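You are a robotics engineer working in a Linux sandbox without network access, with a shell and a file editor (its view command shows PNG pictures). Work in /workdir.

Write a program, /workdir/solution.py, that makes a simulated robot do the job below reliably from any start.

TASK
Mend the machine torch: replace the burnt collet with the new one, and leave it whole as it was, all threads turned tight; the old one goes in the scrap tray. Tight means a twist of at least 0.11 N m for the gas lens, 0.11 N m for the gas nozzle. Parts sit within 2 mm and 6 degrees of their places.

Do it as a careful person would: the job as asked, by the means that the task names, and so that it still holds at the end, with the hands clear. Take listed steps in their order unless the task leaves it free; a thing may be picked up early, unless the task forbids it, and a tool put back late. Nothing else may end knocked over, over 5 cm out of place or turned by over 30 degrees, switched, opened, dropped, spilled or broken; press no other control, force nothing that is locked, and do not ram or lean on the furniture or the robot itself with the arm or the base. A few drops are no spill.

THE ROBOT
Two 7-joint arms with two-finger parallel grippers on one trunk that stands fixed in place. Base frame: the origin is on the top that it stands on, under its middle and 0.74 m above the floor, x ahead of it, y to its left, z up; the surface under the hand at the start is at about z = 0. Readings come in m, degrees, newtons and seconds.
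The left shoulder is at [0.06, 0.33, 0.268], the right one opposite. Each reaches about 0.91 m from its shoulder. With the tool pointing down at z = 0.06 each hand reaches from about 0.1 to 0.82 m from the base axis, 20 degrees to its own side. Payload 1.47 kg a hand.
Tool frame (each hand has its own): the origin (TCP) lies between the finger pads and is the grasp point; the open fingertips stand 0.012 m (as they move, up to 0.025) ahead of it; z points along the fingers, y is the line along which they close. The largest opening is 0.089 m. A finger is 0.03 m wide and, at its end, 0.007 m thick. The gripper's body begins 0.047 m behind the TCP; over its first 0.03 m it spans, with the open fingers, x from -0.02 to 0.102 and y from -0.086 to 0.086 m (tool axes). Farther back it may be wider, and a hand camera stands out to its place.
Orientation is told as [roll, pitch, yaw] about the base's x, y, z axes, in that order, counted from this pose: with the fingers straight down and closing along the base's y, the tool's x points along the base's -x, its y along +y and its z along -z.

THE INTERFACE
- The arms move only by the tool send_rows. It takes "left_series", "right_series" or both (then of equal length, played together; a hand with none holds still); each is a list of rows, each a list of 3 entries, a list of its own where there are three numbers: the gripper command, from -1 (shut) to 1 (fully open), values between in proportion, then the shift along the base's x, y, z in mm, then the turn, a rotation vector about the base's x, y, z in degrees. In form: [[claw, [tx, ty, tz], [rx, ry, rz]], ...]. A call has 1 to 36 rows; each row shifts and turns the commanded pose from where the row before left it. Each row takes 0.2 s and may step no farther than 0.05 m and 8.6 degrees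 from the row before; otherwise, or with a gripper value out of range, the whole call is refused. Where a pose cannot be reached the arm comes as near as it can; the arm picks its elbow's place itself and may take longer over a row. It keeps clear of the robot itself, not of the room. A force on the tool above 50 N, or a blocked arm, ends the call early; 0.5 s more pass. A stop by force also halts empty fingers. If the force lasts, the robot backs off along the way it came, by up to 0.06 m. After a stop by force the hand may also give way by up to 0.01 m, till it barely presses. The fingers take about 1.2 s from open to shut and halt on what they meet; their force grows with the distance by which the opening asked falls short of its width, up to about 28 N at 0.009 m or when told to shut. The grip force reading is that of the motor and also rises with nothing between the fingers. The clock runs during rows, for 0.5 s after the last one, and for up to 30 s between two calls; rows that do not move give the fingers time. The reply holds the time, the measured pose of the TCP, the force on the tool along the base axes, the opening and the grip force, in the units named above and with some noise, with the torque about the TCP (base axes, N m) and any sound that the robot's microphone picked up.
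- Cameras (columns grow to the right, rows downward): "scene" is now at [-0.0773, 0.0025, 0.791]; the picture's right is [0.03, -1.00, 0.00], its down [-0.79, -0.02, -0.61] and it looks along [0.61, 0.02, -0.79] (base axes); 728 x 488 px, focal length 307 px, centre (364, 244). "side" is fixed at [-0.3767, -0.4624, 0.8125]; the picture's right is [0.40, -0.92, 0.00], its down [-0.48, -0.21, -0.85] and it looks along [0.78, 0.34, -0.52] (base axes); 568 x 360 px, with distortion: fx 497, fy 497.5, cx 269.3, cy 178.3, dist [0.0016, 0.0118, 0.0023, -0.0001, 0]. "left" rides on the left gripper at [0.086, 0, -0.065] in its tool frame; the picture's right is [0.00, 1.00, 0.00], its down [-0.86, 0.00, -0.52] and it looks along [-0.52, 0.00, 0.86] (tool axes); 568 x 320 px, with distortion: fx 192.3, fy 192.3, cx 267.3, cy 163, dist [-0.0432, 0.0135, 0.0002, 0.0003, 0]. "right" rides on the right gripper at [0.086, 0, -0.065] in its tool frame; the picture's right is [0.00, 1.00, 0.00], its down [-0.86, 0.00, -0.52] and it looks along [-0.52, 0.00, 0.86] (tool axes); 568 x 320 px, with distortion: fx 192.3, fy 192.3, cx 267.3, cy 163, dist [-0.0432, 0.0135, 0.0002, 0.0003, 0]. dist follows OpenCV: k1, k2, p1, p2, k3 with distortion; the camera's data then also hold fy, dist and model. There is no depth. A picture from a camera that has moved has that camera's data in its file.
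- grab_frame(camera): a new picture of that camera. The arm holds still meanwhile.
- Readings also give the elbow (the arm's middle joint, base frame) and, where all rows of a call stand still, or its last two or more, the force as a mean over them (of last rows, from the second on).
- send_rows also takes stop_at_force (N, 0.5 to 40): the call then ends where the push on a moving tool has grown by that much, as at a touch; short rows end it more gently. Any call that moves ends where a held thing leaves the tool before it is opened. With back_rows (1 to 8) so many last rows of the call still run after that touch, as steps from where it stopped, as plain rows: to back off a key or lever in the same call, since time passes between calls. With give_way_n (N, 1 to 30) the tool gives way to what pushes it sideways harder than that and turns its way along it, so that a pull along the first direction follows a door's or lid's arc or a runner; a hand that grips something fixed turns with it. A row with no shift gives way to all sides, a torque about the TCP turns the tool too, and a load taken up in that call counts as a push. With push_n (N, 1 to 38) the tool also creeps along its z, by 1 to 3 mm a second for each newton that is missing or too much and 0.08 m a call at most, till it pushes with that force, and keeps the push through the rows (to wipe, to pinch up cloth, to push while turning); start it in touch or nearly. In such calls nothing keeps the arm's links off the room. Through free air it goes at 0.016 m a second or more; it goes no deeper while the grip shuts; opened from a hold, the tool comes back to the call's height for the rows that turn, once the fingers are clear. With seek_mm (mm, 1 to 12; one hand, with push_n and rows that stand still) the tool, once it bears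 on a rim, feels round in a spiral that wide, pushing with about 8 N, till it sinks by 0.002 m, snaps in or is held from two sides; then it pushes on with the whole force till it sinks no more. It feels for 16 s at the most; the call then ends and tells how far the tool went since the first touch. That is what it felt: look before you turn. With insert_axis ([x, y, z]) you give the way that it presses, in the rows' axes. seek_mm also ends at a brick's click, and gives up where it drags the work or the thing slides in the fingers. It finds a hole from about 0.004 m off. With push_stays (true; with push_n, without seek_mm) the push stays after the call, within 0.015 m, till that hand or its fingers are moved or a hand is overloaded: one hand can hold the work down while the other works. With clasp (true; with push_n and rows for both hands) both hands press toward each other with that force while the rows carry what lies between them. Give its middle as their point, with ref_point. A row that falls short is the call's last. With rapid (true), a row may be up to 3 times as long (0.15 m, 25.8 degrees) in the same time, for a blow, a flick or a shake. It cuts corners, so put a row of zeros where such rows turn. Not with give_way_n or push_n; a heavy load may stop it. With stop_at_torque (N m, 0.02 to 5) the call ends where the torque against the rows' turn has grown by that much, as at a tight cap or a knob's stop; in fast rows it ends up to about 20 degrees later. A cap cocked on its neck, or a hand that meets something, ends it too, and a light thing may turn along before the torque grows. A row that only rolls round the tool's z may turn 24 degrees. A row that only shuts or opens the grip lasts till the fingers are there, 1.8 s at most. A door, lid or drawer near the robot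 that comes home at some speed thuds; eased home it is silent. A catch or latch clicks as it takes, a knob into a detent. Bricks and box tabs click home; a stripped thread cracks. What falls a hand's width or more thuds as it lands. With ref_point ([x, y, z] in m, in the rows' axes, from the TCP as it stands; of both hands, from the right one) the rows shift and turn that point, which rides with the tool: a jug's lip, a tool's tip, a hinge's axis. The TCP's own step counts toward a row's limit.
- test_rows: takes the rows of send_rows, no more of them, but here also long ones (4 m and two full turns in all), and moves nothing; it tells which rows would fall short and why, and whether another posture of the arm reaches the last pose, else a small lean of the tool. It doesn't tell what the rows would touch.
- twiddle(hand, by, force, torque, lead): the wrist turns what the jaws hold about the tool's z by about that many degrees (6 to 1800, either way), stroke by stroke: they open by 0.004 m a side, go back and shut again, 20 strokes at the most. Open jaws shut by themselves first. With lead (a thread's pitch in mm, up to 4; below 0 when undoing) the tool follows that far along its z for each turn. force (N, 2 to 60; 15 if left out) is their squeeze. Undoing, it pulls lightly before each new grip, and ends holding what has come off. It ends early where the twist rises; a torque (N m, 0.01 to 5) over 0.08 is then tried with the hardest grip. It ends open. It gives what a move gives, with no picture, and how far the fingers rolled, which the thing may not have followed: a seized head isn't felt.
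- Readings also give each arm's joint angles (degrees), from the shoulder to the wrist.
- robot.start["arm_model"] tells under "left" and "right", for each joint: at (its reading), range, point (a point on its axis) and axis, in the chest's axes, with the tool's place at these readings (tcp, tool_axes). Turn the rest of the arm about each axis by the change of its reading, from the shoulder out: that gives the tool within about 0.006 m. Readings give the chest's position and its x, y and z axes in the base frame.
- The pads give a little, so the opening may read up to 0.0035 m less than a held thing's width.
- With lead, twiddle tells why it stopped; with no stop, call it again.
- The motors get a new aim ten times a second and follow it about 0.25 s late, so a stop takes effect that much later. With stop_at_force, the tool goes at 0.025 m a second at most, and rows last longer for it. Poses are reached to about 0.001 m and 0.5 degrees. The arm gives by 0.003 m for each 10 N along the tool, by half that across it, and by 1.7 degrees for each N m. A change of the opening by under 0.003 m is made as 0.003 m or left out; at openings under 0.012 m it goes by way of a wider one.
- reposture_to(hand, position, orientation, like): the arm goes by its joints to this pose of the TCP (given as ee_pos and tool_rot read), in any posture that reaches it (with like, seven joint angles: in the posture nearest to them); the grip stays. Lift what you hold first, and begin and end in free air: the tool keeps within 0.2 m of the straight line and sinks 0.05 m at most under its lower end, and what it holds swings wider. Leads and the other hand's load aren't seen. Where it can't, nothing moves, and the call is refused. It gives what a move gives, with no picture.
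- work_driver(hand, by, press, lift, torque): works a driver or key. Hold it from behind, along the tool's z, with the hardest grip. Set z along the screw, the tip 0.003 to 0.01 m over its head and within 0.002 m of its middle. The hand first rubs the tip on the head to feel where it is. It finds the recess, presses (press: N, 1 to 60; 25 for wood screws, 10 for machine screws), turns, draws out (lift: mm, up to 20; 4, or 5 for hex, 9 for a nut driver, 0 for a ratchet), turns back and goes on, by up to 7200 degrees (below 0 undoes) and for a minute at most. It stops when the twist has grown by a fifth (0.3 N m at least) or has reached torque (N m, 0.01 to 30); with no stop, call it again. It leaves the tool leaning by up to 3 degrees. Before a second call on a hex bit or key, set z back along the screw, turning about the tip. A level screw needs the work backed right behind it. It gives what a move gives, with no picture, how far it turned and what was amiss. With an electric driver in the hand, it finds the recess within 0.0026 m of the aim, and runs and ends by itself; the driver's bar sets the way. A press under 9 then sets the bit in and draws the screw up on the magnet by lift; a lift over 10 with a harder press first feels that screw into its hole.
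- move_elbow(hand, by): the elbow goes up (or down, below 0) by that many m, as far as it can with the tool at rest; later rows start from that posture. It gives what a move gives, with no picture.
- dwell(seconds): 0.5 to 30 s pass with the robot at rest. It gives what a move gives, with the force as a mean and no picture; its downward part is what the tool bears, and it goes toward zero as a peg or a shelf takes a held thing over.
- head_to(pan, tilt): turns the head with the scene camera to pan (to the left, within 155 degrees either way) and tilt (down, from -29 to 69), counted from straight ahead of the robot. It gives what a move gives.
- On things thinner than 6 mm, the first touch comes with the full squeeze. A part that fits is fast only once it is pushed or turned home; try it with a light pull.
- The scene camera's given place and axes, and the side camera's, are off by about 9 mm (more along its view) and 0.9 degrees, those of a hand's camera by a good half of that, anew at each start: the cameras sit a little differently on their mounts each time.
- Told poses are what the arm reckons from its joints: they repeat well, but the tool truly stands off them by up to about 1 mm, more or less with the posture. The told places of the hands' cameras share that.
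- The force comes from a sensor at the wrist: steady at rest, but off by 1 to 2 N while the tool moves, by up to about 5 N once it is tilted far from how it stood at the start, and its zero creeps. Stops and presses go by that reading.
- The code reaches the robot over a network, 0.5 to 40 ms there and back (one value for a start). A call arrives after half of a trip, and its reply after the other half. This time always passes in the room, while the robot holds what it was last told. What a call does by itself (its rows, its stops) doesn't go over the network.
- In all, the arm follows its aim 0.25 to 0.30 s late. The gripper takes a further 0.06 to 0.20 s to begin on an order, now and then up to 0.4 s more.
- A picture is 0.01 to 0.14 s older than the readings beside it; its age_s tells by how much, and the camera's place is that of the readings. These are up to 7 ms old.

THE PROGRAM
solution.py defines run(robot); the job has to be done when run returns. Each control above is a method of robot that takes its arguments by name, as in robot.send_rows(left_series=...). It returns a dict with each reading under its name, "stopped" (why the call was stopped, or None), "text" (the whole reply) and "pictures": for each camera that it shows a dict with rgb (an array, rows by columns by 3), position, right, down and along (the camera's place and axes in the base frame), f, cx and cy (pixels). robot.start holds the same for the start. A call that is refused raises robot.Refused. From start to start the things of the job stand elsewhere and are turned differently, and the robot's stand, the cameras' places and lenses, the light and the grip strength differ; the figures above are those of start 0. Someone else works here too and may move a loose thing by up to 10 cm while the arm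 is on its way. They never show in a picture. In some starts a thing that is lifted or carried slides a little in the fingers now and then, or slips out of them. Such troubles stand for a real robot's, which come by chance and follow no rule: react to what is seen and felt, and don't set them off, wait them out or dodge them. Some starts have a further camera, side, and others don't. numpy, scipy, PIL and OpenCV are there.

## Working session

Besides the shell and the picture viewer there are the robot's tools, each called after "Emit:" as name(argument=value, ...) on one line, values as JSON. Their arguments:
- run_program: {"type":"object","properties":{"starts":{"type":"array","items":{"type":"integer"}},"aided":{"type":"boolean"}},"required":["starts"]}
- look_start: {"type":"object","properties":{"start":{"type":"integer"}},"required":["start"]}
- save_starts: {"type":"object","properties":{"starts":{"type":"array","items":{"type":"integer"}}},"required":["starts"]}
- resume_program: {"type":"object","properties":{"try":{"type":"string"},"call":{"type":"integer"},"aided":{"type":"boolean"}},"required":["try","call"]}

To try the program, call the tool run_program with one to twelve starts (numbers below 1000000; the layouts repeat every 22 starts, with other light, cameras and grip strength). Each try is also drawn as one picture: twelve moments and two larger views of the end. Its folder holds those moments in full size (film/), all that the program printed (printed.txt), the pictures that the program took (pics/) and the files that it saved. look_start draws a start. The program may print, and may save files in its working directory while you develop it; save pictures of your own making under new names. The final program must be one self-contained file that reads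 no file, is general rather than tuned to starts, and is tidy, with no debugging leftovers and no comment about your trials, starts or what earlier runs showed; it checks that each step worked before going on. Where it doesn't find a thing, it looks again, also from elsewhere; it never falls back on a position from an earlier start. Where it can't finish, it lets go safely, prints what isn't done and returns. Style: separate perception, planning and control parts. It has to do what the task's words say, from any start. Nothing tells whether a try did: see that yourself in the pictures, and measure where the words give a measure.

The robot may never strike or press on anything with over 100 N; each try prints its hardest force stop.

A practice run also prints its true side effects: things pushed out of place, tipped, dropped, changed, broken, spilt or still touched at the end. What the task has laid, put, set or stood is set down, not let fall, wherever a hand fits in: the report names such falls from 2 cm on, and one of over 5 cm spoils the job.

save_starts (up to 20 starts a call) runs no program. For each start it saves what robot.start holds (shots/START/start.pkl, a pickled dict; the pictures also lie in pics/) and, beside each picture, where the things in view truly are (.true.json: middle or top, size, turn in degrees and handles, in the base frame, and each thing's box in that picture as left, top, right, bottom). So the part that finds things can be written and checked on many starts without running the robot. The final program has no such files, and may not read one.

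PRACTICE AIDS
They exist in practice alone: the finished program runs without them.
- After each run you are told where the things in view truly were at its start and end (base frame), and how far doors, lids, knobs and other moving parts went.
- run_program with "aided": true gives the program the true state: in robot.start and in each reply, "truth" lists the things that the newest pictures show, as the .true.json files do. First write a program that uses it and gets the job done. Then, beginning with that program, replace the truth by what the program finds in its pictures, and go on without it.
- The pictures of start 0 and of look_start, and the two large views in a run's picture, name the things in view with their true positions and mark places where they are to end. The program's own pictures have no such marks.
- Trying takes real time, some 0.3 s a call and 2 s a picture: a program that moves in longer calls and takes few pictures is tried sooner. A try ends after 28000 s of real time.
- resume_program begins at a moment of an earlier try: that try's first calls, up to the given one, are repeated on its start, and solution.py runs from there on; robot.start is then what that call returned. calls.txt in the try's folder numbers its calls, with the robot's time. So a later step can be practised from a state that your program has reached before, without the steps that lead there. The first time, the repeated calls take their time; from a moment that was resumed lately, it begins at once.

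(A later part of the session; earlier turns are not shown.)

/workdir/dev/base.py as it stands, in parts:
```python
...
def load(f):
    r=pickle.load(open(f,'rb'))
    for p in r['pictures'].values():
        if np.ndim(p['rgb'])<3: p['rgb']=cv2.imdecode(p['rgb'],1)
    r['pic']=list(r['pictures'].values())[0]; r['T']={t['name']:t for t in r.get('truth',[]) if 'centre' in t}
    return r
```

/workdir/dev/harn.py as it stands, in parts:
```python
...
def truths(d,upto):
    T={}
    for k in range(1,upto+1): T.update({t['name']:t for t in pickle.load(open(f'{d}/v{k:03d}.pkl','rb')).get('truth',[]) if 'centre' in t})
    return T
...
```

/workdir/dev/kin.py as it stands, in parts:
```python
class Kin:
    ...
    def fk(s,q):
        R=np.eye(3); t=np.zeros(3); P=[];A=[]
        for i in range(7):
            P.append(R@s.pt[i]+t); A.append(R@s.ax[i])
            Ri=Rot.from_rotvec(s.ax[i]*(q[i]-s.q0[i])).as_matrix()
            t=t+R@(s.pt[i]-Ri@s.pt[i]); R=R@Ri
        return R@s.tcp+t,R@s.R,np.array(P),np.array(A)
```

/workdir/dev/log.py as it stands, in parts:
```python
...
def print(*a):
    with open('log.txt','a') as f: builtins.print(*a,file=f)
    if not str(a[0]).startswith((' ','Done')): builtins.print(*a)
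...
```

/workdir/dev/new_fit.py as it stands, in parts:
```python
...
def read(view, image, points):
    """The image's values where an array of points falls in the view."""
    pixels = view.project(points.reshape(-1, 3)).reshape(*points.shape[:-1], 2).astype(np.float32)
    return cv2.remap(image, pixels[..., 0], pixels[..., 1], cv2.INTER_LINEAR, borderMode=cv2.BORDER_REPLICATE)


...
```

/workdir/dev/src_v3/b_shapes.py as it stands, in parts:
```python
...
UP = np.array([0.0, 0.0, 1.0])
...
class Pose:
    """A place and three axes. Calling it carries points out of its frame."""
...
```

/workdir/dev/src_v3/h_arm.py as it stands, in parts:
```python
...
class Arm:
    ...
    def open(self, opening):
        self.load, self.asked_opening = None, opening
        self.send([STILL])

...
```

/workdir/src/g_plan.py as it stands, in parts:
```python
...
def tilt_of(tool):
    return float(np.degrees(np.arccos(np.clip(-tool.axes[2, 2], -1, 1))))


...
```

```bash
cd /workdir && cat dev/log.py dev/drop.py dev/zoo.py dev/cases.py dev/harn.py dev/base.py dev/edit.py dev/kin.py; cat /tmp/t2.py; ls; ls runs 2>/dev/null | tail -5
```

```text
# ---- development only: logging
import pickle, time, traceback
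np.set_printoptions(precision=4,suppress=True,linewidth=200)
NAMES={ELECTRODE:'pointed tungsten electrode'}
def tname(t): return NAMES.get(t,t.name)
def true_pose(thing,t):
    c=np.array(t['centre']); z=t['foot_top_z'][0]
    if thing is GUIDE: return Pose.level(c[0],c[1],z,t['yaw'])*Pose((0.013,0,0))
    if t['tilt']>20: return Pose(c,turn('z',t['yaw'])@turn('y',t['tilt']))
    return Pose.level(c[0],c[1],z,t['yaw'])
# ---- hooks
import builtins
def print(*a):
    with open('log.txt','a') as f: builtins.print(*a,file=f)
    if not str(a[0]).startswith((' ','Done')): builtins.print(*a)
DEV=dict(n=0,seen={},truth={},job=None)
def _mid(thing,pose):
    c=np.vstack(thing.shape); return pose((c.min(0)+c.max(0))/2)
def _off(thing,pose):
    t=DEV['seen'].get(tname(thing))
    lean=np.round(np.degrees(np.arccos(np.clip(pose.axes[2,2],-1,1))),1)
    s=f'{thing.name} at {pose.place} yaw {pose.yaw:.1f} lean {lean}'
    if thing is TORCH:
        t=DEV['seen'].get('insulator ring')
        return s+(f' ERR {np.round(1000*(pose.place-t["centre"])[:2],1)}' if t else '')
    return s+(f' ERR {np.round(1000*(_mid(thing,pose)-t["centre"]),1)} tyaw {t["yaw"]} ttilt {t["tilt"]}' if t else '')
_init=Job.__init__
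def init(self,robot):
    _init(self,robot); DEV['job']=self
    grab=robot.grab_frame
    class R:
        def __getattr__(s,k): return getattr(robot,k)
        def grab_frame(s,camera):
            r=grab(camera=camera); DEV['n']+=1; job=DEV['job']
            DEV['seen']={t['name']:t for t in r.get('truth',[]) if 'centre' in t}
            arm=next((a for a in job.arms if a.side==camera),None)
            for n,t in DEV['seen'].items():
                o=DEV['truth'].get(n)
                if o and n not in DEV.get('touched',()) and np.abs(np.subtract(o['centre'],t['centre'])).max()>0.003: print('   MOVED',n,o['centre'],t['centre'],t['yaw'],t['tilt'])
            DEV['truth'].update(DEV['seen']); DEV['touched']={tname(a.load) for a in job.arms if a.load}
            extra=dict(world={t.name:(p.place,p.axes) for t,p in job.world.items()},mounts=dict(job.eyes.mounts))
            if arm: extra.update(tool=(arm.tool.place,arm.tool.axes),opening=arm.opening,load=arm.load and arm.load.name,grip=arm.load and (arm.grip.place,arm.grip.axes))
            q=dict(r); q['pictures']={k:dict(v,rgb=cv2.imencode('.png',np.asarray(v['rgb']))[1]) for k,v in r['pictures'].items()}
            tag=traceback.extract_stack()[-4].name
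            pickle.dump(dict(q,**extra,tag=tag),open('v%03d.pkl'%DEV['n'],'wb')); print('   v%03d'%DEV['n'],camera,tag)
            return r
    self.eyes.robot=R()
Job.__init__=init
def _wrap(name,which):
    f=getattr(Eyes,name)
    def g(self,*a,**k):
        t0=time.process_time(); r=f(self,*a,**k); th=which(a)
        if name=='check_grip': d=_off(a[0].load,a[0].tool*a[0].grip)
        else: d=_off(th,self.world[th]) if th in self.world else th.name
        print('   *',name,r,d,'cpu %.1f'%(time.process_time()-t0)); return r
    setattr(Eyes,name,g)
for _n,_w in dict(find_torch=lambda a:TORCH,calibrate=lambda a:TORCH,find_loose=lambda a:a[1],find_anywhere=lambda a:a[1],refine=lambda a:a[1],measure_lean=lambda a:ELECTRODE,check_grip=lambda a:None).items(): _wrap(_n,_w)
_misses=Eyes.misses
def misses(self,view,thing,held=None):
    r=_misses(self,view,thing,held)
    if r: print('   * MISSES',_off(thing,self.world[thing]))
    return r
Eyes.misses=misses
_send=Arm.send
def send(self,moves,**o):
    try: return _send(self,moves,**o)
    finally:
        if self.load: DEV.setdefault('touched',set()).add(tname(self.load))
        l=self.readings;h=self.side; st=traceback.extract_stack()
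        extra=' | '.join(x for x in l['text'].split('\n') if not x.startswith(('clock','left_','right_','chest','head','left joints','right joints')))
        print('     ',h[0],'/'.join(f.name for f in st[-4:-1]),len(moves),'t',l['clock'],'p',l[h+'_ee_pos'],'e',np.round(1000*(self.tool.place-self.aim.place),1),'r',l[h+'_tool_rot'],'F',l[h+'_force'],'Tz',l[h+'_wrist_torque'][2],'w',l[h+'_width'],'j',[int(a) for a in l[h+'_joint angles']],extra[:400])
Arm.send=send

# ---- development only: let parts fall on the way, to practise the recovery
_carry=Job.carry
def carry(self,part,destination):
    if 'rng' not in DEV:
        DEV['rng']=np.random.default_rng(int(abs(self.world[TORCH].place[0]*1e7))%100000)
        DEV['plan']=set(DEV['rng'].choice(DROPS,NDROPS,replace=False).tolist()); print('plan',sorted(DEV['plan']))
    k=10-len(self.steps)
    if k in DEV['plan']: DEV['plan'].discard(k); DEV['drop']=True
    return _carry(self,part,destination)
Job.carry=carry
_send2=Arm.send
def send2(self,moves,**o):
    if DEV.pop('drop',False):
        k=int(len(moves)*DEV['rng'].uniform(0.15,0.95)); part=self.load
        _send2(self,moves[:max(k,1)])
        self.load=None; self.asked_opening=self.opening+0.012
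        print('DROP',part.name,(self.tool*self.grip).place)
        _send2(self,(moves[k:]+[STILL]*3)[:3]); self.asked_opening=0.0; _send2(self,[STILL])
        raise Setback(f"the {part.name} has left the fingers")
    return _send2(self,moves,**o)
Arm.send=send2
DROPS,NDROPS=list(range(10)),3


# ---- development only: let every part fall, and take views of it
def zoo_pose(part,t):
    p=Pose((0,0,0),turn('z',t['yaw'])@turn('y',t['tilt'])); return p.shifted(np.array(t['centre'])-_mid(part,p))
def wide(self,spot):
    for tool in self.arm.planner.viewpoints(spot,0.24): self.arm.travel(tool); self.eyes.hand(self.arm)
def close(self,spot):
    for tool in self.arm.planner.viewpoints(spot,0.125): self.arm.travel(tool); self.eyes.hand(self.arm)
def mend(self):
    self.survey(); rng=np.random.default_rng(int(abs(self.world[TORCH].place[0]*1e7))%100000)
    for part,dest,_ in self.steps[:6]:
      for again in range(2):
        try:
            self.pick(part,dest); arm=self.arm
            DEV['drop']=rng.uniform(-0.2 if not again else 0.4,0.95); DEV['rng']=rng
            self.carry(part,dest)
        except (Setback,Trouble) as s:
            print('zoo:',s)
            if 'left the' not in str(s): self.free_hand(); break
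        arm=self.arm; near=arm.tool.place; self.free_hand(); arm.open(0.05); DEV['truth'].pop(tname(part),None)
        print('CASE',part.name,DEV['n']+1,list(near))
        try:
            wide(self,near)
            if tname(part) not in DEV['truth']: self.rest(); self.eyes.scene(near)
            t=DEV['truth'].get(tname(part)); print('TRUE',t)
            if t is None: break
            self.world[part]=zoo_pose(part,t)
            close(self,np.array(t['centre'])+rng.normal(0,0.006,3))
        except (Setback,Trouble) as s: print('zoo:',s)
        t=DEV['truth'].get(tname(part))
        if apart(t['centre'],self.world.seat(part).place)<0.02 and t['centre'][2]>0.08 and t['tilt']<10 and part is not NEW_COLLET:
            self.world[part]=self.world.seat(part).raised(part.thread); continue
        break
Job.mend=mend
_send2=Arm.send
def send2(self,moves,**o):
    if 'drop' in DEV:
        k=int(len(moves)*DEV.pop('drop')); part=self.load
        if k>0: _send2(self,moves[:k])
        self.load=None; self.asked_opening=self.opening+0.012
        print('DROP',part.name,(self.tool*self.grip).place)
        _send2(self,((moves[k:] if k>0 else [])+[STILL]*3)[:3]); self.asked_opening=0.0; _send2(self,[STILL])
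        raise Setback(f"the {part.name} has left the fingers")
    return _send2(self,moves,**o)
Arm.send=send2
exec(open('/workdir/dev/harn.py').read())
import re
def cases(pat='/workdir/runs/025_start*'):
    out=[]
    for d in sorted(glob.glob(pat)):
        idx={k:(side,tag) for k,side,tag,_ in index(d)}
        for line in open(d+'/log.txt'):
            m=re.match(r'CASE (.*?) (\d+) (\[.*\])',line)
            if m:
                k=int(m[2]); ks={'wide':[],'close':[]}
                while k in idx and idx[k][1] in('wide','close','mend'):
                    if idx[k][1] in ks: ks[idx[k][1]].append(k)
                    k+=1
                c=dict(d=d,name=m[1],near=np.array(eval(m[3])),**ks); c['id']=d[-3:]+'/'+m[2]
                out.append(c)
    return out
def views_of(c,kind): return [replay(c['d'],k) for k in c[kind]]
def truth_of(c):
    t=None
    for k in c['wide']+c['close']:
        r=pickle.load(open(f"{c['d']}/v{k:03d}.pkl",'rb')); t={x['name']:x for x in r.get('truth',[])}.get(tname(ALL[c['name']]),t)
    return t
exec(open('/workdir/dev/base.py').read())
exec(open('/workdir/dev/log.py').read().split('# ---- hooks')[0])
import sys
RUNS=sorted(glob.glob('/workdir/runs/018_start*')+glob.glob('/workdir/runs/020_start*'))
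THINGS=[HOLDER,TRAY,SLOTTED_BLOCK,LEAFLET,NEW_COLLET,OLD_COLLET,ELECTRODE,LENS,NOZZLE,GUIDE]
BYNAME={t.name:t for t in THINGS}
def without(W,*l): return {t:p for t,p in W.items() if t not in l}
def hv(d,k,mount=None):
    r=load(f'{d}/v{k:03d}.pkl')
    if 'tool' in r:
        tool=Pose(*r['tool']); v=View(r['pic'],mount,finger_pieces(tool,r['opening'])); v.tool=tool
    else: v=View(r['pic'],mount)
    v.r=r; v.side=list(r['pictures'])[0]; v.k=k; return v
def draw(v,pieces,win,s,gam=0.6):
    win=np.array(win); im=Image.fromarray(np.clip(crop(v.image,win)**gam*140,0,255).astype('uint8')); im=im.resize((int(im.width*s),int(im.height*s)),Image.BICUBIC); D=ImageDraw.Draw(im)
    for p in pieces:
        h=(hull_of(v,p)[1]-win[:2]+.5)*s; D.line([tuple(a) for a in h]+[tuple(h[0])],fill=(0,255,0))
    return im
def around(v,p,h): c=v.project(p)[0].astype(int); return (c[0]-h,c[1]-h,c[0]+h,c[1]+h)
def err(a,b): return np.round([*(1000*(a.place-b.place)[:2]),wrap(a.yaw-b.yaw)],1)
def cal(d):
    c=pickle.load(open(d+'/cal.pkl','rb')); c['torch']=Pose(*c['torch']); return c
def index(d):
    out=[]
    for f in sorted(glob.glob(d+'/v*.pkl')):
        r=pickle.load(open(f,'rb')); out.append((int(f[-7:-4]),list(r['pictures'])[0],r['tag'],r.get('load')))
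    return out
def truths(d,upto):
    T={}
    for k in range(1,upto+1): T.update({t['name']:t for t in pickle.load(open(f'{d}/v{k:03d}.pkl','rb')).get('truth',[]) if 'centre' in t})
    return T
def states(d):
    """yield (view, world from truth-ish) for each hand view after calibration"""
    c=cal(d); T=truths(d,7); idx=index(d)
    for k,side,tag,ld in idx:
        r=pickle.load(open(f'{d}/v{k:03d}.pkl','rb')); now={t['name']:t for t in r.get('truth',[]) if 'centre' in t}; T.update(now)
        if k<8 or side!=c['side']: continue
        W={TORCH:c['torch']}
        for th in THINGS:
            if tname(th) in T and th.name!=ld:
                p=true_pose(th,T[tname(th)])
                if isinstance(th,Part) and apart(p.place,c['torch'](th.seat))<0.004 and p.place[2]>0.08: p=c['torch']*Pose(th.seat)
                W[th]=p
        yield k,tag,ld and BYNAME[ld],W,now,c
ALL={t.name:t for t in THINGS+[TORCH]}
def replay(d,k):
    """a saved view of the logging hook with its world"""
    r=load(f'{d}/v{k:03d}.pkl'); side=list(r['pictures'])[0]
    v=hv(d,k,r['mounts'].get(side)); v.world=World({ALL[n]:Pose(*p) for n,p in r['world'].items()})
    v.load=r.get('load') and ALL[r['load']]; v.grip=v.load and Pose(*r['grip']); return v
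import pickle,glob,json,os,time
_src=''.join(open(f).read() for f in sorted(glob.glob('/workdir/src/*.py')))
exec(compile(_src,'solution','exec'))
from PIL import Image,ImageDraw
np.set_printoptions(precision=4,suppress=True,linewidth=200)
def V(f,cal=None,own=()):
    r=pickle.load(open(f,'rb')); return View(list(r['pictures'].values())[0],cal,own)
def overlay(v,items,win=None,s=4,margin=15):
    if win is None: win=v.window([p for sh,po,_ in items for p in placed(sh,po)],margin)
    im=Image.fromarray(np.clip(crop(v.image,win)*120,0,255).astype('uint8')); im=im.resize((im.width*s,im.height*s),Image.BICUBIC); d=ImageDraw.Draw(im)
    for sh,po,hid in items:
        pts,_=outline(v,sh,po,hid)
        if len(pts):
            for u,w in (v.project(po(pts))-win[:2]+0.5)*s: d.point([u,w],fill=(0,255,0)); d.point([u-1,w],fill=(0,255,0))
    return im
def sheet(ims,n=4,out='/tmp/m.png',labels=None):
    w=max(i.width for i in ims);h=max(i.height for i in ims)
    W=Image.new('RGB',(w*n,h*((len(ims)+n-1)//n))); d=ImageDraw.Draw(W)
    for k,i in enumerate(ims):
        W.paste(i,((k%n)*w,(k//n)*h))
        if labels: d.text(((k%n)*w+2,(k//n)*h+2),str(labels[k]),fill=(255,255,0))
    W.save(out)
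def load(f):
    r=pickle.load(open(f,'rb'))
    for p in r['pictures'].values():
        if np.ndim(p['rgb'])<3: p['rgb']=cv2.imdecode(p['rgb'],1)
    r['pic']=list(r['pictures'].values())[0]; r['T']={t['name']:t for t in r.get('truth',[]) if 'centre' in t}
    return r
def edit(p,*pairs):
    s=open(p).read()
    for a,b in pairs:
        assert s.count(a)==1,(p,a,s.count(a))
        s=s.replace(a,b)
    open(p,'w').write(s)
def between(p,a,b,new):
    s=open(p).read(); i=s.index(a); j=s.index(b,i) if b else len(s)
    open(p,'w').write(s[:i]+new+s[j:])
class Kin:
    def __init__(s,start,hand):
        m=start['arm_model'][hand]
        s.q0=np.radians(m['at']); s.lim=np.radians(m['range'])
        s.pt=np.array(m['point'])+np.array(start['chest position']); s.ax=np.array(m['axis']); s.ax/=np.linalg.norm(s.ax,axis=1)[:,None]
        s.tcp=np.array(m['tcp'])+np.array(start['chest position']); s.R=Rot.from_matrix(np.array(m['tool_axes']).T).as_matrix()
    def fk(s,q):
        R=np.eye(3); t=np.zeros(3); P=[];A=[]
        for i in range(7):
            P.append(R@s.pt[i]+t); A.append(R@s.ax[i])
            Ri=Rot.from_rotvec(s.ax[i]*(q[i]-s.q0[i])).as_matrix()
            t=t+R@(s.pt[i]-Ri@s.pt[i]); R=R@Ri
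        return R@s.tcp+t,R@s.R,np.array(P),np.array(A)
exec(open('/workdir/dev/cases.py').read()); exec(open('/workdir/dev/new_fit.py').read())
from multiprocessing import Pool
cv2.setNumThreads(1)
C=pickle.load(open('/workdir/dev/cases.pkl','rb'))
def mid(th,p): c=np.vstack(th.shape); return p((c.min(0)+c.max(0))/2)
def tilt(p): return np.degrees(np.arccos(np.clip(p.axes[2,2],-1,1)))
def one(c):
    t=c['t']; part=ALL[c['name']]; look=BARE_ELECTRODE if part is ELECTRODE else part
    vs=views_of(c,'close'); others=vs[0].world.without(part); t0=time.time()
    s=sightings(vs,look,others); d=[np.linalg.norm(p-t['centre']) for _,p in s]
    k=next((i for i,x in enumerate(d) if x<0.04),None)
    if k is None: return c['id']+' '+c['name']+' not sighted',None
    fit,sc=fallen_pose(vs,part,s[k][1],vs[0].world)
    txt=f"{c['id']} {c['name']} rank {k} vote {s[k][0]:.2f} score {sc:.2f} err {np.round(1000*(mid(part,fit)-t['centre']),1)} tilt {tilt(fit):.0f}/{t['tilt']} low {1000*part.bottom(fit):.1f}"
    f=[p for i,(v,p) in enumerate(s) if d[i]>=0.04 and v>0.45][:2]
    txt+=' false '+str([(round(h.score(h.best()),2),np.round(p,2).tolist()) for p in f for h in [Hunt(vs,look,p,others)]])
    return txt+' %.1fs'%(time.time()-t0),[draw(v,placed(part.shape,fit),around(v,t['centre'],36),2) for v in vs]
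sel=[c for c in C if c['t']['centre'][2]<0.08 and (len(sys.argv)<2 or c['name'] in sys.argv[1:])]
sel.sort(key=lambda c:c['name'])
ims=[]
with Pool(2) as p:
    for txt,im in p.imap(one,sel):
        print(txt)
        if im: ims+=im+[Image.new('RGB',(144,144))]*(3-len(im))
sheet(ims,12)
dev
pics
runs
shots
solution.py
src
start0
025_start527
025_start528
025_start529
025_start530
025_start533
```

```bash
cd /workdir && ls runs | tr '\n' ' '; echo; for d in runs/02[1-4]*; do [ -f $d/log.txt ] && grep -H -E "MOVED|MISSES" $d/log.txt | cut -c1-220; done | head -80
```

```text
003_start2 004_start0 005_start0 006_start0 007_start0 008_start0 009_start0 010_start0 011_start0 012_start0 013_start0 014_start0 015_start1 015_start5 016_start5 017_start5 018_start223 018_start225 018_start226 018_start229 018_start231 018_start233 018_start234 018_start235 018_start236 018_start237 018_start239 018_start240 019_start0 020_start300 020_start301 020_start302 020_start303 020_start304 020_start305 020_start306 020_start307 020_start308 020_start309 020_start310 020_start317 021_start1 022_start396 022_start398 022_start399 022_start400 022_start401 022_start402 022_start405 022_start410 022_start411 022_start412 022_start413 022_start415 023_start399 023_start401 023_start413 023_start415 024_start500 024_start501 024_start502 024_start503 024_start504 024_start505 024_start506 024_start507 024_start508 024_start509 025_start520 025_start521 025_start522 025_start523 025_start524 025_start525 025_start526 025_start527 025_start528 025_start529 025_start530 025_start533 
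runs/023_start399/log.txt:   * MISSES wire guide at [ 0.6971 -0.0251  0.085 ] yaw -0.2 lean 0.0 ERR [-52.4  10.9  84.9] tyaw 41.0 ttilt 0
runs/024_start502/log.txt:   * MISSES new collet at [ 0.5427 -0.1621  0.    ] yaw 0.0 lean 0.0 ERR [ 0.7 -0.1 -0.5] tyaw 90.0 ttilt 0
runs/024_start502/log.txt:   MOVED slotted block [0.4, -0.175, 0.014] [0.398, -0.178, 0.014] 7.0 0
runs/024_start503/log.txt:   MOVED pointed tungsten electrode [0.225, -0.1, 0.118] [0.231, 0.041, 0.04] -102.0 5
runs/024_start506/log.txt:   MOVED leaflet [0.598, 0.224, 0.133] [0.599, 0.227, 0.133] 1.0 0
runs/024_start507/log.txt:   MOVED pointed tungsten electrode [0.65, -0.075, 0.118] [0.512, -0.07, 0.04] -15.0 5
```

```bash
cd /workdir && ls runs/024_start500 | head -20; ls shots/0 shots/0/pics | head -20; cat > /tmp/mv.py <<'E'
exec(open('/workdir/dev/harn.py').read())
def st(n):
    T={}
    for f in glob.glob(f'/workdir/shots/{n}/**/*.true.json',recursive=True):
        j=json.load(open(f)); j=j if isinstance(j,list) else j.get('things',j)
        for t in j:
            if 'centre' in t: T[t['name']]=t
    return T
for d in sorted(glob.glob('/workdir/runs/02[0-5]*')):
    n=int(d.split('start')[1]); S=st(n%22)
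    try: T=truths(d,7)
    except Exception as e: print(d,e); continue
    print(d[-12:],[(k,np.round(np.subtract(T[k]['centre'],S[k]['centre']),3).tolist()) for k in T if k in S and np.abs(np.subtract(T[k]['centre'],S[k]['centre'])).max()>0.008])
E
python3 /tmp/mv.py
```

```text
calls.txt
film
film.png
log.txt
pics
printed.txt
solution.py
v001.pkl
v002.pkl
v003.pkl
v004.pkl
v005.pkl
v006.pkl
v007.pkl
v008.pkl
v009.pkl
v010.pkl
v011.pkl
v012.pkl
v013.pkl
shots/0:
pics
start.pkl

shots/0/pics:
000_left.json
000_left.png
000_left.true.json
000_right.json
000_right.png
000_right.true.json
000_scene.json
000_scene.png
000_scene.true.json
000_side.json
000_side.png
000_side.true.json
020_start300 []
020_start301 []
020_start302 []
020_start303 []
020_start304 []
020_start305 []
020_start306 []
020_start307 []
020_start308 []
020_start309 []
020_start310 []
020_start317 []
s/021_start1 []
022_start396 []
022_start398 []
022_start399 []
022_start400 []
022_start401 []
022_start402 []
022_start405 []
022_start410 []
022_start411 []
022_start412 []
022_start413 []
022_start415 []
023_start399 []
023_start401 []
023_start413 []
023_start415 []
024_start500 []
024_start501 []
024_start502 []
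024_start503 []
024_start504 []
024_start505 []
024_start506 []
024_start507 []
024_start508 []
024_start509 []
025_start520 []
025_start521 []
025_start522 []
025_start523 []
025_start524 []
025_start525 []
025_start526 []
025_start527 []
025_start528 []
025_start529 []
025_start530 []
025_start533 []
```

```bash
cd /workdir && cat > /tmp/bend.py <<'E'
exec(open('/workdir/dev/harn.py').read())
Rot=Rotation
exec(open('/workdir/dev/kin.py').read())
import re
start=pickle.load(open('/workdir/shots/0/start.pkl','rb'))
K={h[0]:Kin(start,h) for h in('left','right')}
for h in K:
    t,R,P,A=K[h].fk(K[h].q0); print(h,np.round(np.linalg.norm(np.diff(P,axis=0),axis=1),3)); print(P,t)
rows=[]
for d in sorted(glob.glob('/workdir/runs/02[245]*')):
    for l in open(d+'/log.txt'):
        m=re.match(r'\s+([lr]) .* p (\[.*?\]) e .* r (\[.*?\]) F .* j (\[.*?\])',l)
        if m: rows.append((d[-3:],m[1],eval(m[2]),eval(m[3]),eval(m[4])))
print(len(rows))
out=[]
for d,h,p,r,j in rows[::3]:
    tool=Pose(p,Rotation.from_euler('xyz',r,degrees=True).as_matrix()@np.diag([-1,1,-1.])); S=np.array([0.06,0.33*(1 if h=='l' else -1),0.268])
    z=tool.axes[:,2]; W=tool.place-0.247*z; back=S-W; side=back-(back@z)*z; W2=W+0.076*side/np.linalg.norm(side)
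    span=W2-S; D=np.linalg.norm(span); u=span/D; up=UP-u[2]*u; up/=np.linalg.norm(up)
    a=np.clip((0.298**2-0.35**2+D*D)/(2*D),-0.298,0.298); E=S+a*u+np.sqrt(0.298**2-a*a)*up
    f=(W2-E)/np.linalg.norm(W2-E); n=np.cross(UP,u); n/=np.linalg.norm(n)
    bend=np.degrees(np.arctan2(np.cross(f,z)@n,f@z))
    t,R,P,A=K[h].fk(np.radians(j))
    out.append((bend,j[5],j[4],tilt_of(tool),np.linalg.norm(P[3]-E),np.linalg.norm(P[5]-W2),int(d)))
out=np.array(out)
for lo in range(-60,130,10):
    s=out[(out[:,0]>=lo)&(out[:,0]<lo+10)]
    if len(s): print(lo,len(s),'j6',s[:,1].min(),np.median(s[:,1]),s[:,1].max(),'j5',s[:,2].min(),s[:,2].max(),'tilt',s[:,3].max().round(),'elbow err',np.percentile(s[:,4],[50,95]).round(3),'w',np.percentile(s[:,5],[50,95]).round(3),set(s[:,6].astype(int)) if len(s)<30 else '')
E
python3 /tmp/bend.py
```

```text
l [0.    0.293 0.052 0.351 0.    0.123]
[[0.06   0.33   0.268 ]
 [0.06   0.33   0.268 ]
 [0.0006 0.3767 0.5511]
 [0.042  0.3474 0.5646]
 [0.3149 0.1541 0.6718]
 [0.3149 0.1541 0.6718]
 [0.3766 0.1097 0.5748]] [0.3765 0.1094 0.425 ]
r [0.    0.293 0.052 0.351 0.    0.123]
[[ 0.06   -0.33    0.268 ]
 [ 0.06   -0.33    0.268 ]
 [ 0.0026 -0.5011  0.4988]
 [ 0.049  -0.4884  0.5198]
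 [ 0.3667 -0.3646  0.6037]
 [ 0.3667 -0.3646  0.6037]
 [ 0.434  -0.3297  0.5066]] [ 0.4338 -0.3297  0.3568]Traceback (most recent call last):
  File "/tmp/bend.py", line 11, in <module>
    for l in open(d+'/log.txt'):
             ~~~~^^^^^^^^^^^^^^
FileNotFoundError: [Errno 2] No such file or directory: '/workdir/runs/022_start396/log.txt'
```

```bash
cd /workdir && sed -i "s#/workdir/runs/02\[245\]\*#/workdir/runs/02[345]*#" /tmp/bend.py && sed -i "s#    for l in open(d+'/log.txt'):#    for l in (open(d+'/log.txt') if os.path.exists(d+'/log.txt') else []):#" /tmp/bend.py && python3 /tmp/bend.py | tail -22; grep -l MOVED runs/022*/printed.txt; grep -h -E "MOVED|MISSES" runs/02[12]*/printed.txt | cut -c1-200
```

```text
 [0.3766 0.1097 0.5748]] [0.3765 0.1094 0.425 ]
r [0.    0.293 0.052 0.351 0.    0.123]
[[ 0.06   -0.33    0.268 ]
 [ 0.06   -0.33    0.268 ]
 [ 0.0026 -0.5011  0.4988]
 [ 0.049  -0.4884  0.5198]
 [ 0.3667 -0.3646  0.6037]
 [ 0.3667 -0.3646  0.6037]
 [ 0.434  -0.3297  0.5066]] [ 0.4338 -0.3297  0.3568]
5203
-60 2 j6 36.0 38.5 41.0 j5 -162.0 -161.0 tilt 55.0 elbow err [0.107 0.109] w [0.136 0.138] {np.int64(505)}
-10 1 j6 0.0 0.0 0.0 j5 -24.0 -24.0 tilt 55.0 elbow err [0.266 0.266] w [0.027 0.027] {np.int64(506)}
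0 1 j6 4.0 4.0 4.0 j5 -22.0 -22.0 tilt 55.0 elbow err [0.26 0.26] w [0.024 0.024] {np.int64(506)}
30 11 j6 23.0 26.0 59.0 j5 -68.0 35.0 tilt 0.0 elbow err [0.035 0.257] w [0.016 0.063] {np.int64(401), np.int64(503), np.int64(508), np.int64(415)}
40 61 j6 -57.0 38.0 84.0 j5 -144.0 77.0 tilt 35.0 elbow err [0.072 0.264] w [0.029 0.069] 
50 275 j6 -63.0 47.0 97.0 j5 -149.0 67.0 tilt 35.0 elbow err [0.06  0.319] w [0.019 0.065] 
60 456 j6 47.0 58.0 104.0 j5 -58.0 68.0 tilt 55.0 elbow err [0.111 0.396] w [0.029 0.072] 
70 530 j6 57.0 67.0 95.0 j5 -48.0 61.0 tilt 35.0 elbow err [0.072 0.245] w [0.022 0.053] 
80 248 j6 -95.0 74.0 103.0 j5 -160.0 66.0 tilt 10.0 elbow err [0.054 0.221] w [0.02  0.051] 
90 80 j6 76.0 85.0 99.0 j5 -42.0 63.0 tilt 35.0 elbow err [0.045 0.085] w [0.019 0.029] 
100 65 j6 -94.0 95.0 163.0 j5 -175.0 33.0 tilt 0.0 elbow err [0.084 0.3  ] w [0.019 0.071] 
110 5 j6 100.0 106.0 109.0 j5 -15.0 8.0 tilt 12.0 elbow err [0.014 0.127] w [0.013 0.027] {np.int64(506), np.int64(508), np.int64(525)}
runs/022_start410/printed.txt
   * MISSES gas lens at [ 0.4767 -0.2724 -0.    ] yaw -59.9 lean 0.0 ERR [-0.3 -0.4 -0. ] tyaw -40.0 ttilt 0
   MOVED gas nozzle [0.365, -0.022, 0.027] [0.418, -0.071, 0.027] -42.0 0
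   * MISSES gas nozzle at [ 0.3651 -0.0216  0.    ] yaw -60.4 lean 0.0 ERR [-52.9  49.4  -0. ] tyaw -42.0 ttilt 0
```

```bash
cd /workdir && cat >> /tmp/bend.py <<'E'
print(set(out[(out[:,1]<10)|(np.abs(out[:,2])>100),6].astype(int).tolist()))
for d in set(out[:,6].astype(int).tolist()):
    s=out[out[:,6]==d]; print(d,'elbow err max',s[:,4].max().round(2),'j5',s[:,2].min(),s[:,2].max(),'j6',s[:,1].min(),s[:,1].max())
E
python3 /tmp/bend.py | tail -28; grep -E "^ +[lr] " runs/024_start506/log.txt | awk '{print $1,$2,$5}' | head -0; grep -E "^ +[lr] " runs/024_start506/log.txt | sed -E 's/ e \[[^]]*\]//; s/ F \[.*w [0-9.]+//' | tail -60 | cut -c1-200
```

```text
110 5 j6 100.0 106.0 109.0 j5 -15.0 8.0 tilt 12.0 elbow err [0.014 0.127] w [0.013 0.027] {np.int64(506), np.int64(508), np.int64(525)}
{505, 506}
520 elbow err max 0.41 j5 -26.0 68.0 j6 47.0 104.0
521 elbow err max 0.18 j5 -40.0 66.0 j6 37.0 99.0
522 elbow err max 0.16 j5 -38.0 37.0 j6 37.0 102.0
523 elbow err max 0.14 j5 -37.0 26.0 j6 42.0 97.0
524 elbow err max 0.3 j5 -51.0 -4.0 j6 47.0 121.0
525 elbow err max 0.4 j5 -15.0 67.0 j6 44.0 105.0
526 elbow err max 0.17 j5 -38.0 12.0 j6 48.0 100.0
399 elbow err max 0.17 j5 -36.0 7.0 j6 29.0 103.0
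527 elbow err max 0.22 j5 -52.0 12.0 j6 45.0 103.0
401 elbow err max 0.25 j5 -33.0 51.0 j6 23.0 108.0
528 elbow err max 0.33 j5 -60.0 -1.0 j6 45.0 128.0
529 elbow err max 0.18 j5 -50.0 -1.0 j6 52.0 96.0
530 elbow err max 0.42 j5 -31.0 68.0 j6 44.0 107.0
533 elbow err max 0.4 j5 -30.0 77.0 j6 46.0 107.0
413 elbow err max 0.17 j5 -25.0 10.0 j6 28.0 103.0
415 elbow err max 0.35 j5 -68.0 57.0 j6 25.0 132.0
500 elbow err max 0.08 j5 -35.0 -2.0 j6 33.0 95.0
501 elbow err max 0.14 j5 -20.0 9.0 j6 46.0 100.0
502 elbow err max 0.12 j5 -41.0 0.0 j6 36.0 92.0
503 elbow err max 0.29 j5 -42.0 49.0 j6 23.0 119.0
504 elbow err max 0.16 j5 -37.0 -3.0 j6 33.0 102.0
505 elbow err max 0.23 j5 -175.0 -3.0 j6 -95.0 102.0
506 elbow err max 0.27 j5 -51.0 17.0 j6 0.0 109.0
507 elbow err max 0.12 j5 -35.0 2.0 j6 39.0 99.0
508 elbow err max 0.43 j5 -68.0 57.0 j6 27.0 163.0
509 elbow err max 0.06 j5 -9.0 25.0 j6 64.0 92.0
      r feel/follow/send2 7 t 267.6 p [0.5845, 0.046, 0.0518] r [0.3, -34.4, -49.0] (right hand): the force on the tool changed by as much as was asked; the commanded pose now lies on the row's line, 
      r go/follow/send2 3 t 268.7 p [0.5843, 0.0457, 0.1027] r [0.2, -34.8, -49.4] j [35, 46, 16, 76, -49, 72, -61] 
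      r go/follow/send2 22 t 273.7 p [0.6006, 0.0259, 0.2805] r [0.1, 0.1, -146.9] j [35, 39, -4, 52, 3, 87, -1] 
      r go/follow/send2 17 t 277.6 p [0.5281, 0.119, 0.2802] r [0.0, 0.0, 123.1] j [52, 40, -16, 51, 10, 89, 96] 
      r approach/open/send2 1 t 279.6 p [0.5281, 0.119, 0.2803] r [0.0, 0.0, 123.1] j [52, 40, -16, 51, 10, 89, 96] 
      r go/follow/send2 29 t 285.9 p [0.5861, 0.0444, 0.107] r [0.3, 0.2, -49.4] j [25, 41, 13, 78, -9, 60, -89] 
      r go/follow/send2 3 t 287.2 p [0.5869, 0.0432, 0.0689] r [0.2, 0.2, -49.4] j [25, 44, 13, 79, -10, 56, -89] 
      r feel/follow/send2 9 t 289.6 p [0.5862, 0.0437, 0.0316] r [0.2, 0.2, -49.4] j [26, 48, 12, 80, -11, 52, -88] 
      r pick/shut_on/send2 1 t 290.9 p [0.5861, 0.0437, 0.0316] r [0.2, 0.2, -49.4] j [26, 48, 12, 80, -11, 52, -88] 
      r feel/follow/send2 4 t 292.2 p [0.5864, 0.0436, 0.0464] r [0.3, 0.2, -49.4] j [25, 46, 12, 80, -11, 54, -89] 
      r go/follow/send2 2 t 293.2 p [0.5869, 0.044, 0.0652] r [0.2, 0.2, -49.4] j [25, 45, 13, 79, -11, 56, -89] 
      r go/follow/send2 7 t 295.1 p [0.5822, 0.0407, 0.0962] r [-0.1, 0.2, -49.4] j [25, 41, 13, 80, -10, 59, -89] 
      r feel/follow/send2 13 t 298.4 p [0.583, 0.0406, 0.0404] r [-0.1, 0.2, -49.4] j [26, 46, 11, 81, -10, 53, -89] 
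      r feel/follow/send2 10 t 300.3 p [0.5834, 0.0408, 0.0317] r [-0.1, 0.2, -49.4] (right hand): the force on the tool changed by as much as was asked; the commanded pose now lies on the row's line,
      r put/open/send2 1 t 301.4 p [0.5823, 0.0409, 0.0319] r [-0.1, 0.2, -49.4] j [26, 47, 11, 81, -10, 52, -89] 
      r go/follow/send2 3 t 302.5 p [0.5827, 0.0405, 0.073] r [-0.1, 0.2, -49.4] j [26, 43, 12, 81, -9, 56, -89] 
      r approach/open/send2 1 t 303.4 p [0.5828, 0.0405, 0.0729] r [-0.1, 0.2, -49.4] j [26, 43, 12, 80, -9, 56, -89] 
      r go/follow/send2 10 t 305.9 p [0.5802, 0.0433, 0.102] r [0.1, -35.1, -49.4] j [48, 44, -2, 78, -36, 66, -66] 
      r go/follow/send2 3 t 307.2 p [0.586, 0.0475, 0.0638] r [0.0, -35.1, -49.4] j [48, 49, -3, 76, -36, 63, -64] 
      r feel/follow/send2 7 t 308.6 p [0.5856, 0.0478, 0.0524] r [0.0, -35.0, -49.4] (right hand): the force on the tool changed by as much as was asked; the commanded pose now lies on the row's line,
      r go/follow/send2 3 t 309.7 p [0.586, 0.0481, 0.1037] r [0.1, -35.0, -49.5] j [48, 45, -2, 75, -36, 67, -67] 
      r go/follow/send2 22 t 312.6 p [0.5936, 0.0367, 0.1967] r [0.3, -16.2, -100.8]: the arm is stretched; short by 0.011 m and 6.0 degrees)
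      r go/follow/send2 8 t 314.8 p [0.6038, 0.0271, 0.28] r [-0.2, 0.0, -146.9] j [36, 40, -6, 50, 4, 89, -1] 
      r go/follow/send2 17 t 318.8 p [0.5306, 0.1204, 0.2803] r [-0.2, 0.0, 123.2] j [52, 41, -17, 50, 11, 89, 95] 
      r approach/open/send2 1 t 320.7 p [0.5306, 0.1204, 0.2803] r [-0.2, 0.0, 123.3] j [52, 41, -17, 50, 11, 89, 95] 
      r go/follow/send2 29 t 327.0 p [0.5887, 0.0456, 0.1063] r [-0.1, -0.2, -50.1] j [27, 42, 12, 76, -9, 61, -89] 
      r go/follow/send2 3 t 328.4 p [0.5891, 0.0453, 0.0685] r [-0.1, -0.2, -49.6] j [27, 45, 11, 78, -10, 57, -89] 
      r feel/follow/send2 9 t 330.7 p [0.589, 0.0452, 0.0309] r [-0.2, -0.2, -49.6] j [27, 48, 11, 78, -11, 53, -89] 
      r pick/shut_on/send2 1 t 332.1 p [0.5889, 0.0452, 0.0309] r [-0.2, -0.2, -49.6] j [27, 48, 11, 78, -11, 53, -89] 
      r feel/follow/send2 4 t 333.4 p [0.5885, 0.0451, 0.0457] r [-0.2, -0.2, -49.6] j [27, 47, 11, 78, -10, 55, -89] 
      r go/follow/send2 2 t 334.3 p [0.5893, 0.0456, 0.0641] r [-0.1, -0.2, -49.6] j [26, 46, 12, 78, -10, 57, -89] 
      r go/follow/send2 7 t 336.3 p [0.583, 0.0401, 0.0946] r [-0.1, -0.2, -49.6] j [26, 41, 12, 80, -10, 59, -89] 
      r feel/follow/send2 13 t 339.6 p [0.583, 0.0399, 0.0385] r [-0.2, -0.2, -50.1] j [27, 46, 10, 81, -9, 52, -89] 
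      r feel/follow/send2 10 t 341.4 p [0.5838, 0.0406, 0.031] r [-0.2, -0.2, -50.1] (right hand): the force on the tool changed by as much as was asked; the commanded pose now lies on the row's line,
      r put/open/send2 1 t 342.6 p [0.5838, 0.0406, 0.031] r [-0.2, -0.2, -50.1] j [27, 47, 10, 81, -10, 52, -89] 
      r go/follow/send2 3 t 343.7 p [0.5831, 0.0404, 0.0726] r [-0.1, -0.2, -50.1] j [27, 43, 11, 80, -9, 56, -89] 
      r approach/open/send2 1 t 344.5 p [0.5831, 0.0405, 0.0723] r [-0.2, -0.2, -50.1] j [27, 43, 11, 80, -9, 56, -89] 
      r go/follow/send2 10 t 347.1 p [0.5805, 0.0428, 0.1022] r [0.5, -35.0, -50.2] j [49, 44, -3, 78, -35, 66, -66] 
      r go/follow/send2 3 t 348.4 p [0.5806, 0.0432, 0.0638] r [0.3, -35.0, -50.2] j [49, 47, -3, 78, -36, 63, -63] 
      r feel/follow/send2 7 t 350.1 p [0.5807, 0.0431, 0.0439] r [0.3, -34.9, -50.2] (right hand): the force on the tool changed by as much as was asked; the commanded pose now lies on the row's line,
      r go/follow/send2 3 t 351.2 p [0.5806, 0.0435, 0.0937] r [0.3, -34.9, -50.2] j [48, 45, -3, 78, -36, 65, -65] 
      r go/follow/send2 22 t 356.2 p [0.5976, 0.0233, 0.2796] r [-0.1, -0.2, -146.8] j [35, 38, -4, 54, 2, 87, -1] 
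      r go/follow/send2 17 t 360.2 p [0.5279, 0.1201, 0.2795] r [-0.1, 0.0, 123.3] j [51, 40, -15, 51, 10, 88, 96] 
      r approach/open/send2 1 t 362.0 p [0.5279, 0.1201, 0.2795] r [-0.1, 0.0, 123.3] j [51, 40, -15, 51, 10, 88, 96] 
      r go/follow/send2 33 t 365.0 p [0.5457, 0.0931, 0.2293] r [0.0, -11.7, -173.5]: the arm is stretched; short by 0.003 m and 3.0 degrees)
      r go/follow/send2 17 t 365.7 p [0.5453, 0.0909, 0.2263] r [0.3, -12.2, -171.7]: the arm is stretched; short by 0.006 m and 6.0 degrees)
      r go/follow/send2 4 t 367.1 p [0.5145, 0.0651, 0.2771] r [0.2, -12.1, -171.8] j [36, 40, 3, 50, 3, 99, 31] 
      r go/follow/send2 10 t 369.6 p [0.5982, 0.0236, 0.2809] r [0.1, 0.4, -146.8] j [30, 37, 4, 55, -2, 86, 1] 
      r go/follow/send2 17 t 373.6 p [0.5289, 0.1203, 0.2806] r [0.0, 0.3, 123.3] j [47, 40, -7, 50, 4, 89, 98] 
      r approach/open/send2 1 t 375.4 p [0.5289, 0.1203, 0.2807] r [0.0, 0.3, 123.3] j [47, 40, -7, 50, 4, 89, 98] 
      r go/follow/send2 33 t 378.4 p [0.546, 0.0939, 0.23] r [-0.1, -11.6, -173.6]: the arm is stretched; short by 0.003 m and 3.0 degrees)
      r go/follow/send2 17 t 379.1 p [0.5452, 0.0923, 0.228] r [0.4, -11.7, -172.1]: the arm is stretched; short by 0.007 m and 6.0 degrees)
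      r go/follow/send2 4 t 380.4 p [0.5155, 0.066, 0.2783] r [0.4, -11.7, -172.2] j [35, 40, 7, 50, 1, 99, 33] 
      r go/follow/send2 10 t 382.9 p [0.5987, 0.0237, 0.28] r [0.0, -0.1, -146.7] j [28, 38, 8, 54, -5, 87, 2] 
      r go/follow/send2 17 t 386.9 p [0.5291, 0.12, 0.2801] r [-0.1, -0.2, 123.4] j [45, 40, -3, 51, 2, 88, 99] 
      r approach/open/send2 1 t 388.7 p [0.5291, 0.12, 0.2801] r [-0.1, -0.2, 123.4] j [45, 40, -3, 51, 2, 88, 99] 
      r go/follow/send2 33 t 391.6 p [0.5458, 0.0932, 0.2292] r [-0.1, -12.0, -173.6]: the arm is stretched; short by 0.003 m and 3.0 degrees)
      r go/follow/send2 17 t 392.4 p [0.5446, 0.0921, 0.2275] r [0.4, -12.1, -172.1]: the arm is stretched; short by 0.007 m and 6.0 degrees)
      r go/follow/send2 4 t 393.7 p [0.5149, 0.0654, 0.2778] r [0.4, -12.1, -172.1] j [34, 40, 7, 49, 1, 100, 33] 
      r go/follow/send2 25 t 399.3 p [0.2003, -0.6295, 0.4181] r [0.0, -0.1, -154.9] j [12, -45, -42, 107, -30, 107, -55] 
```

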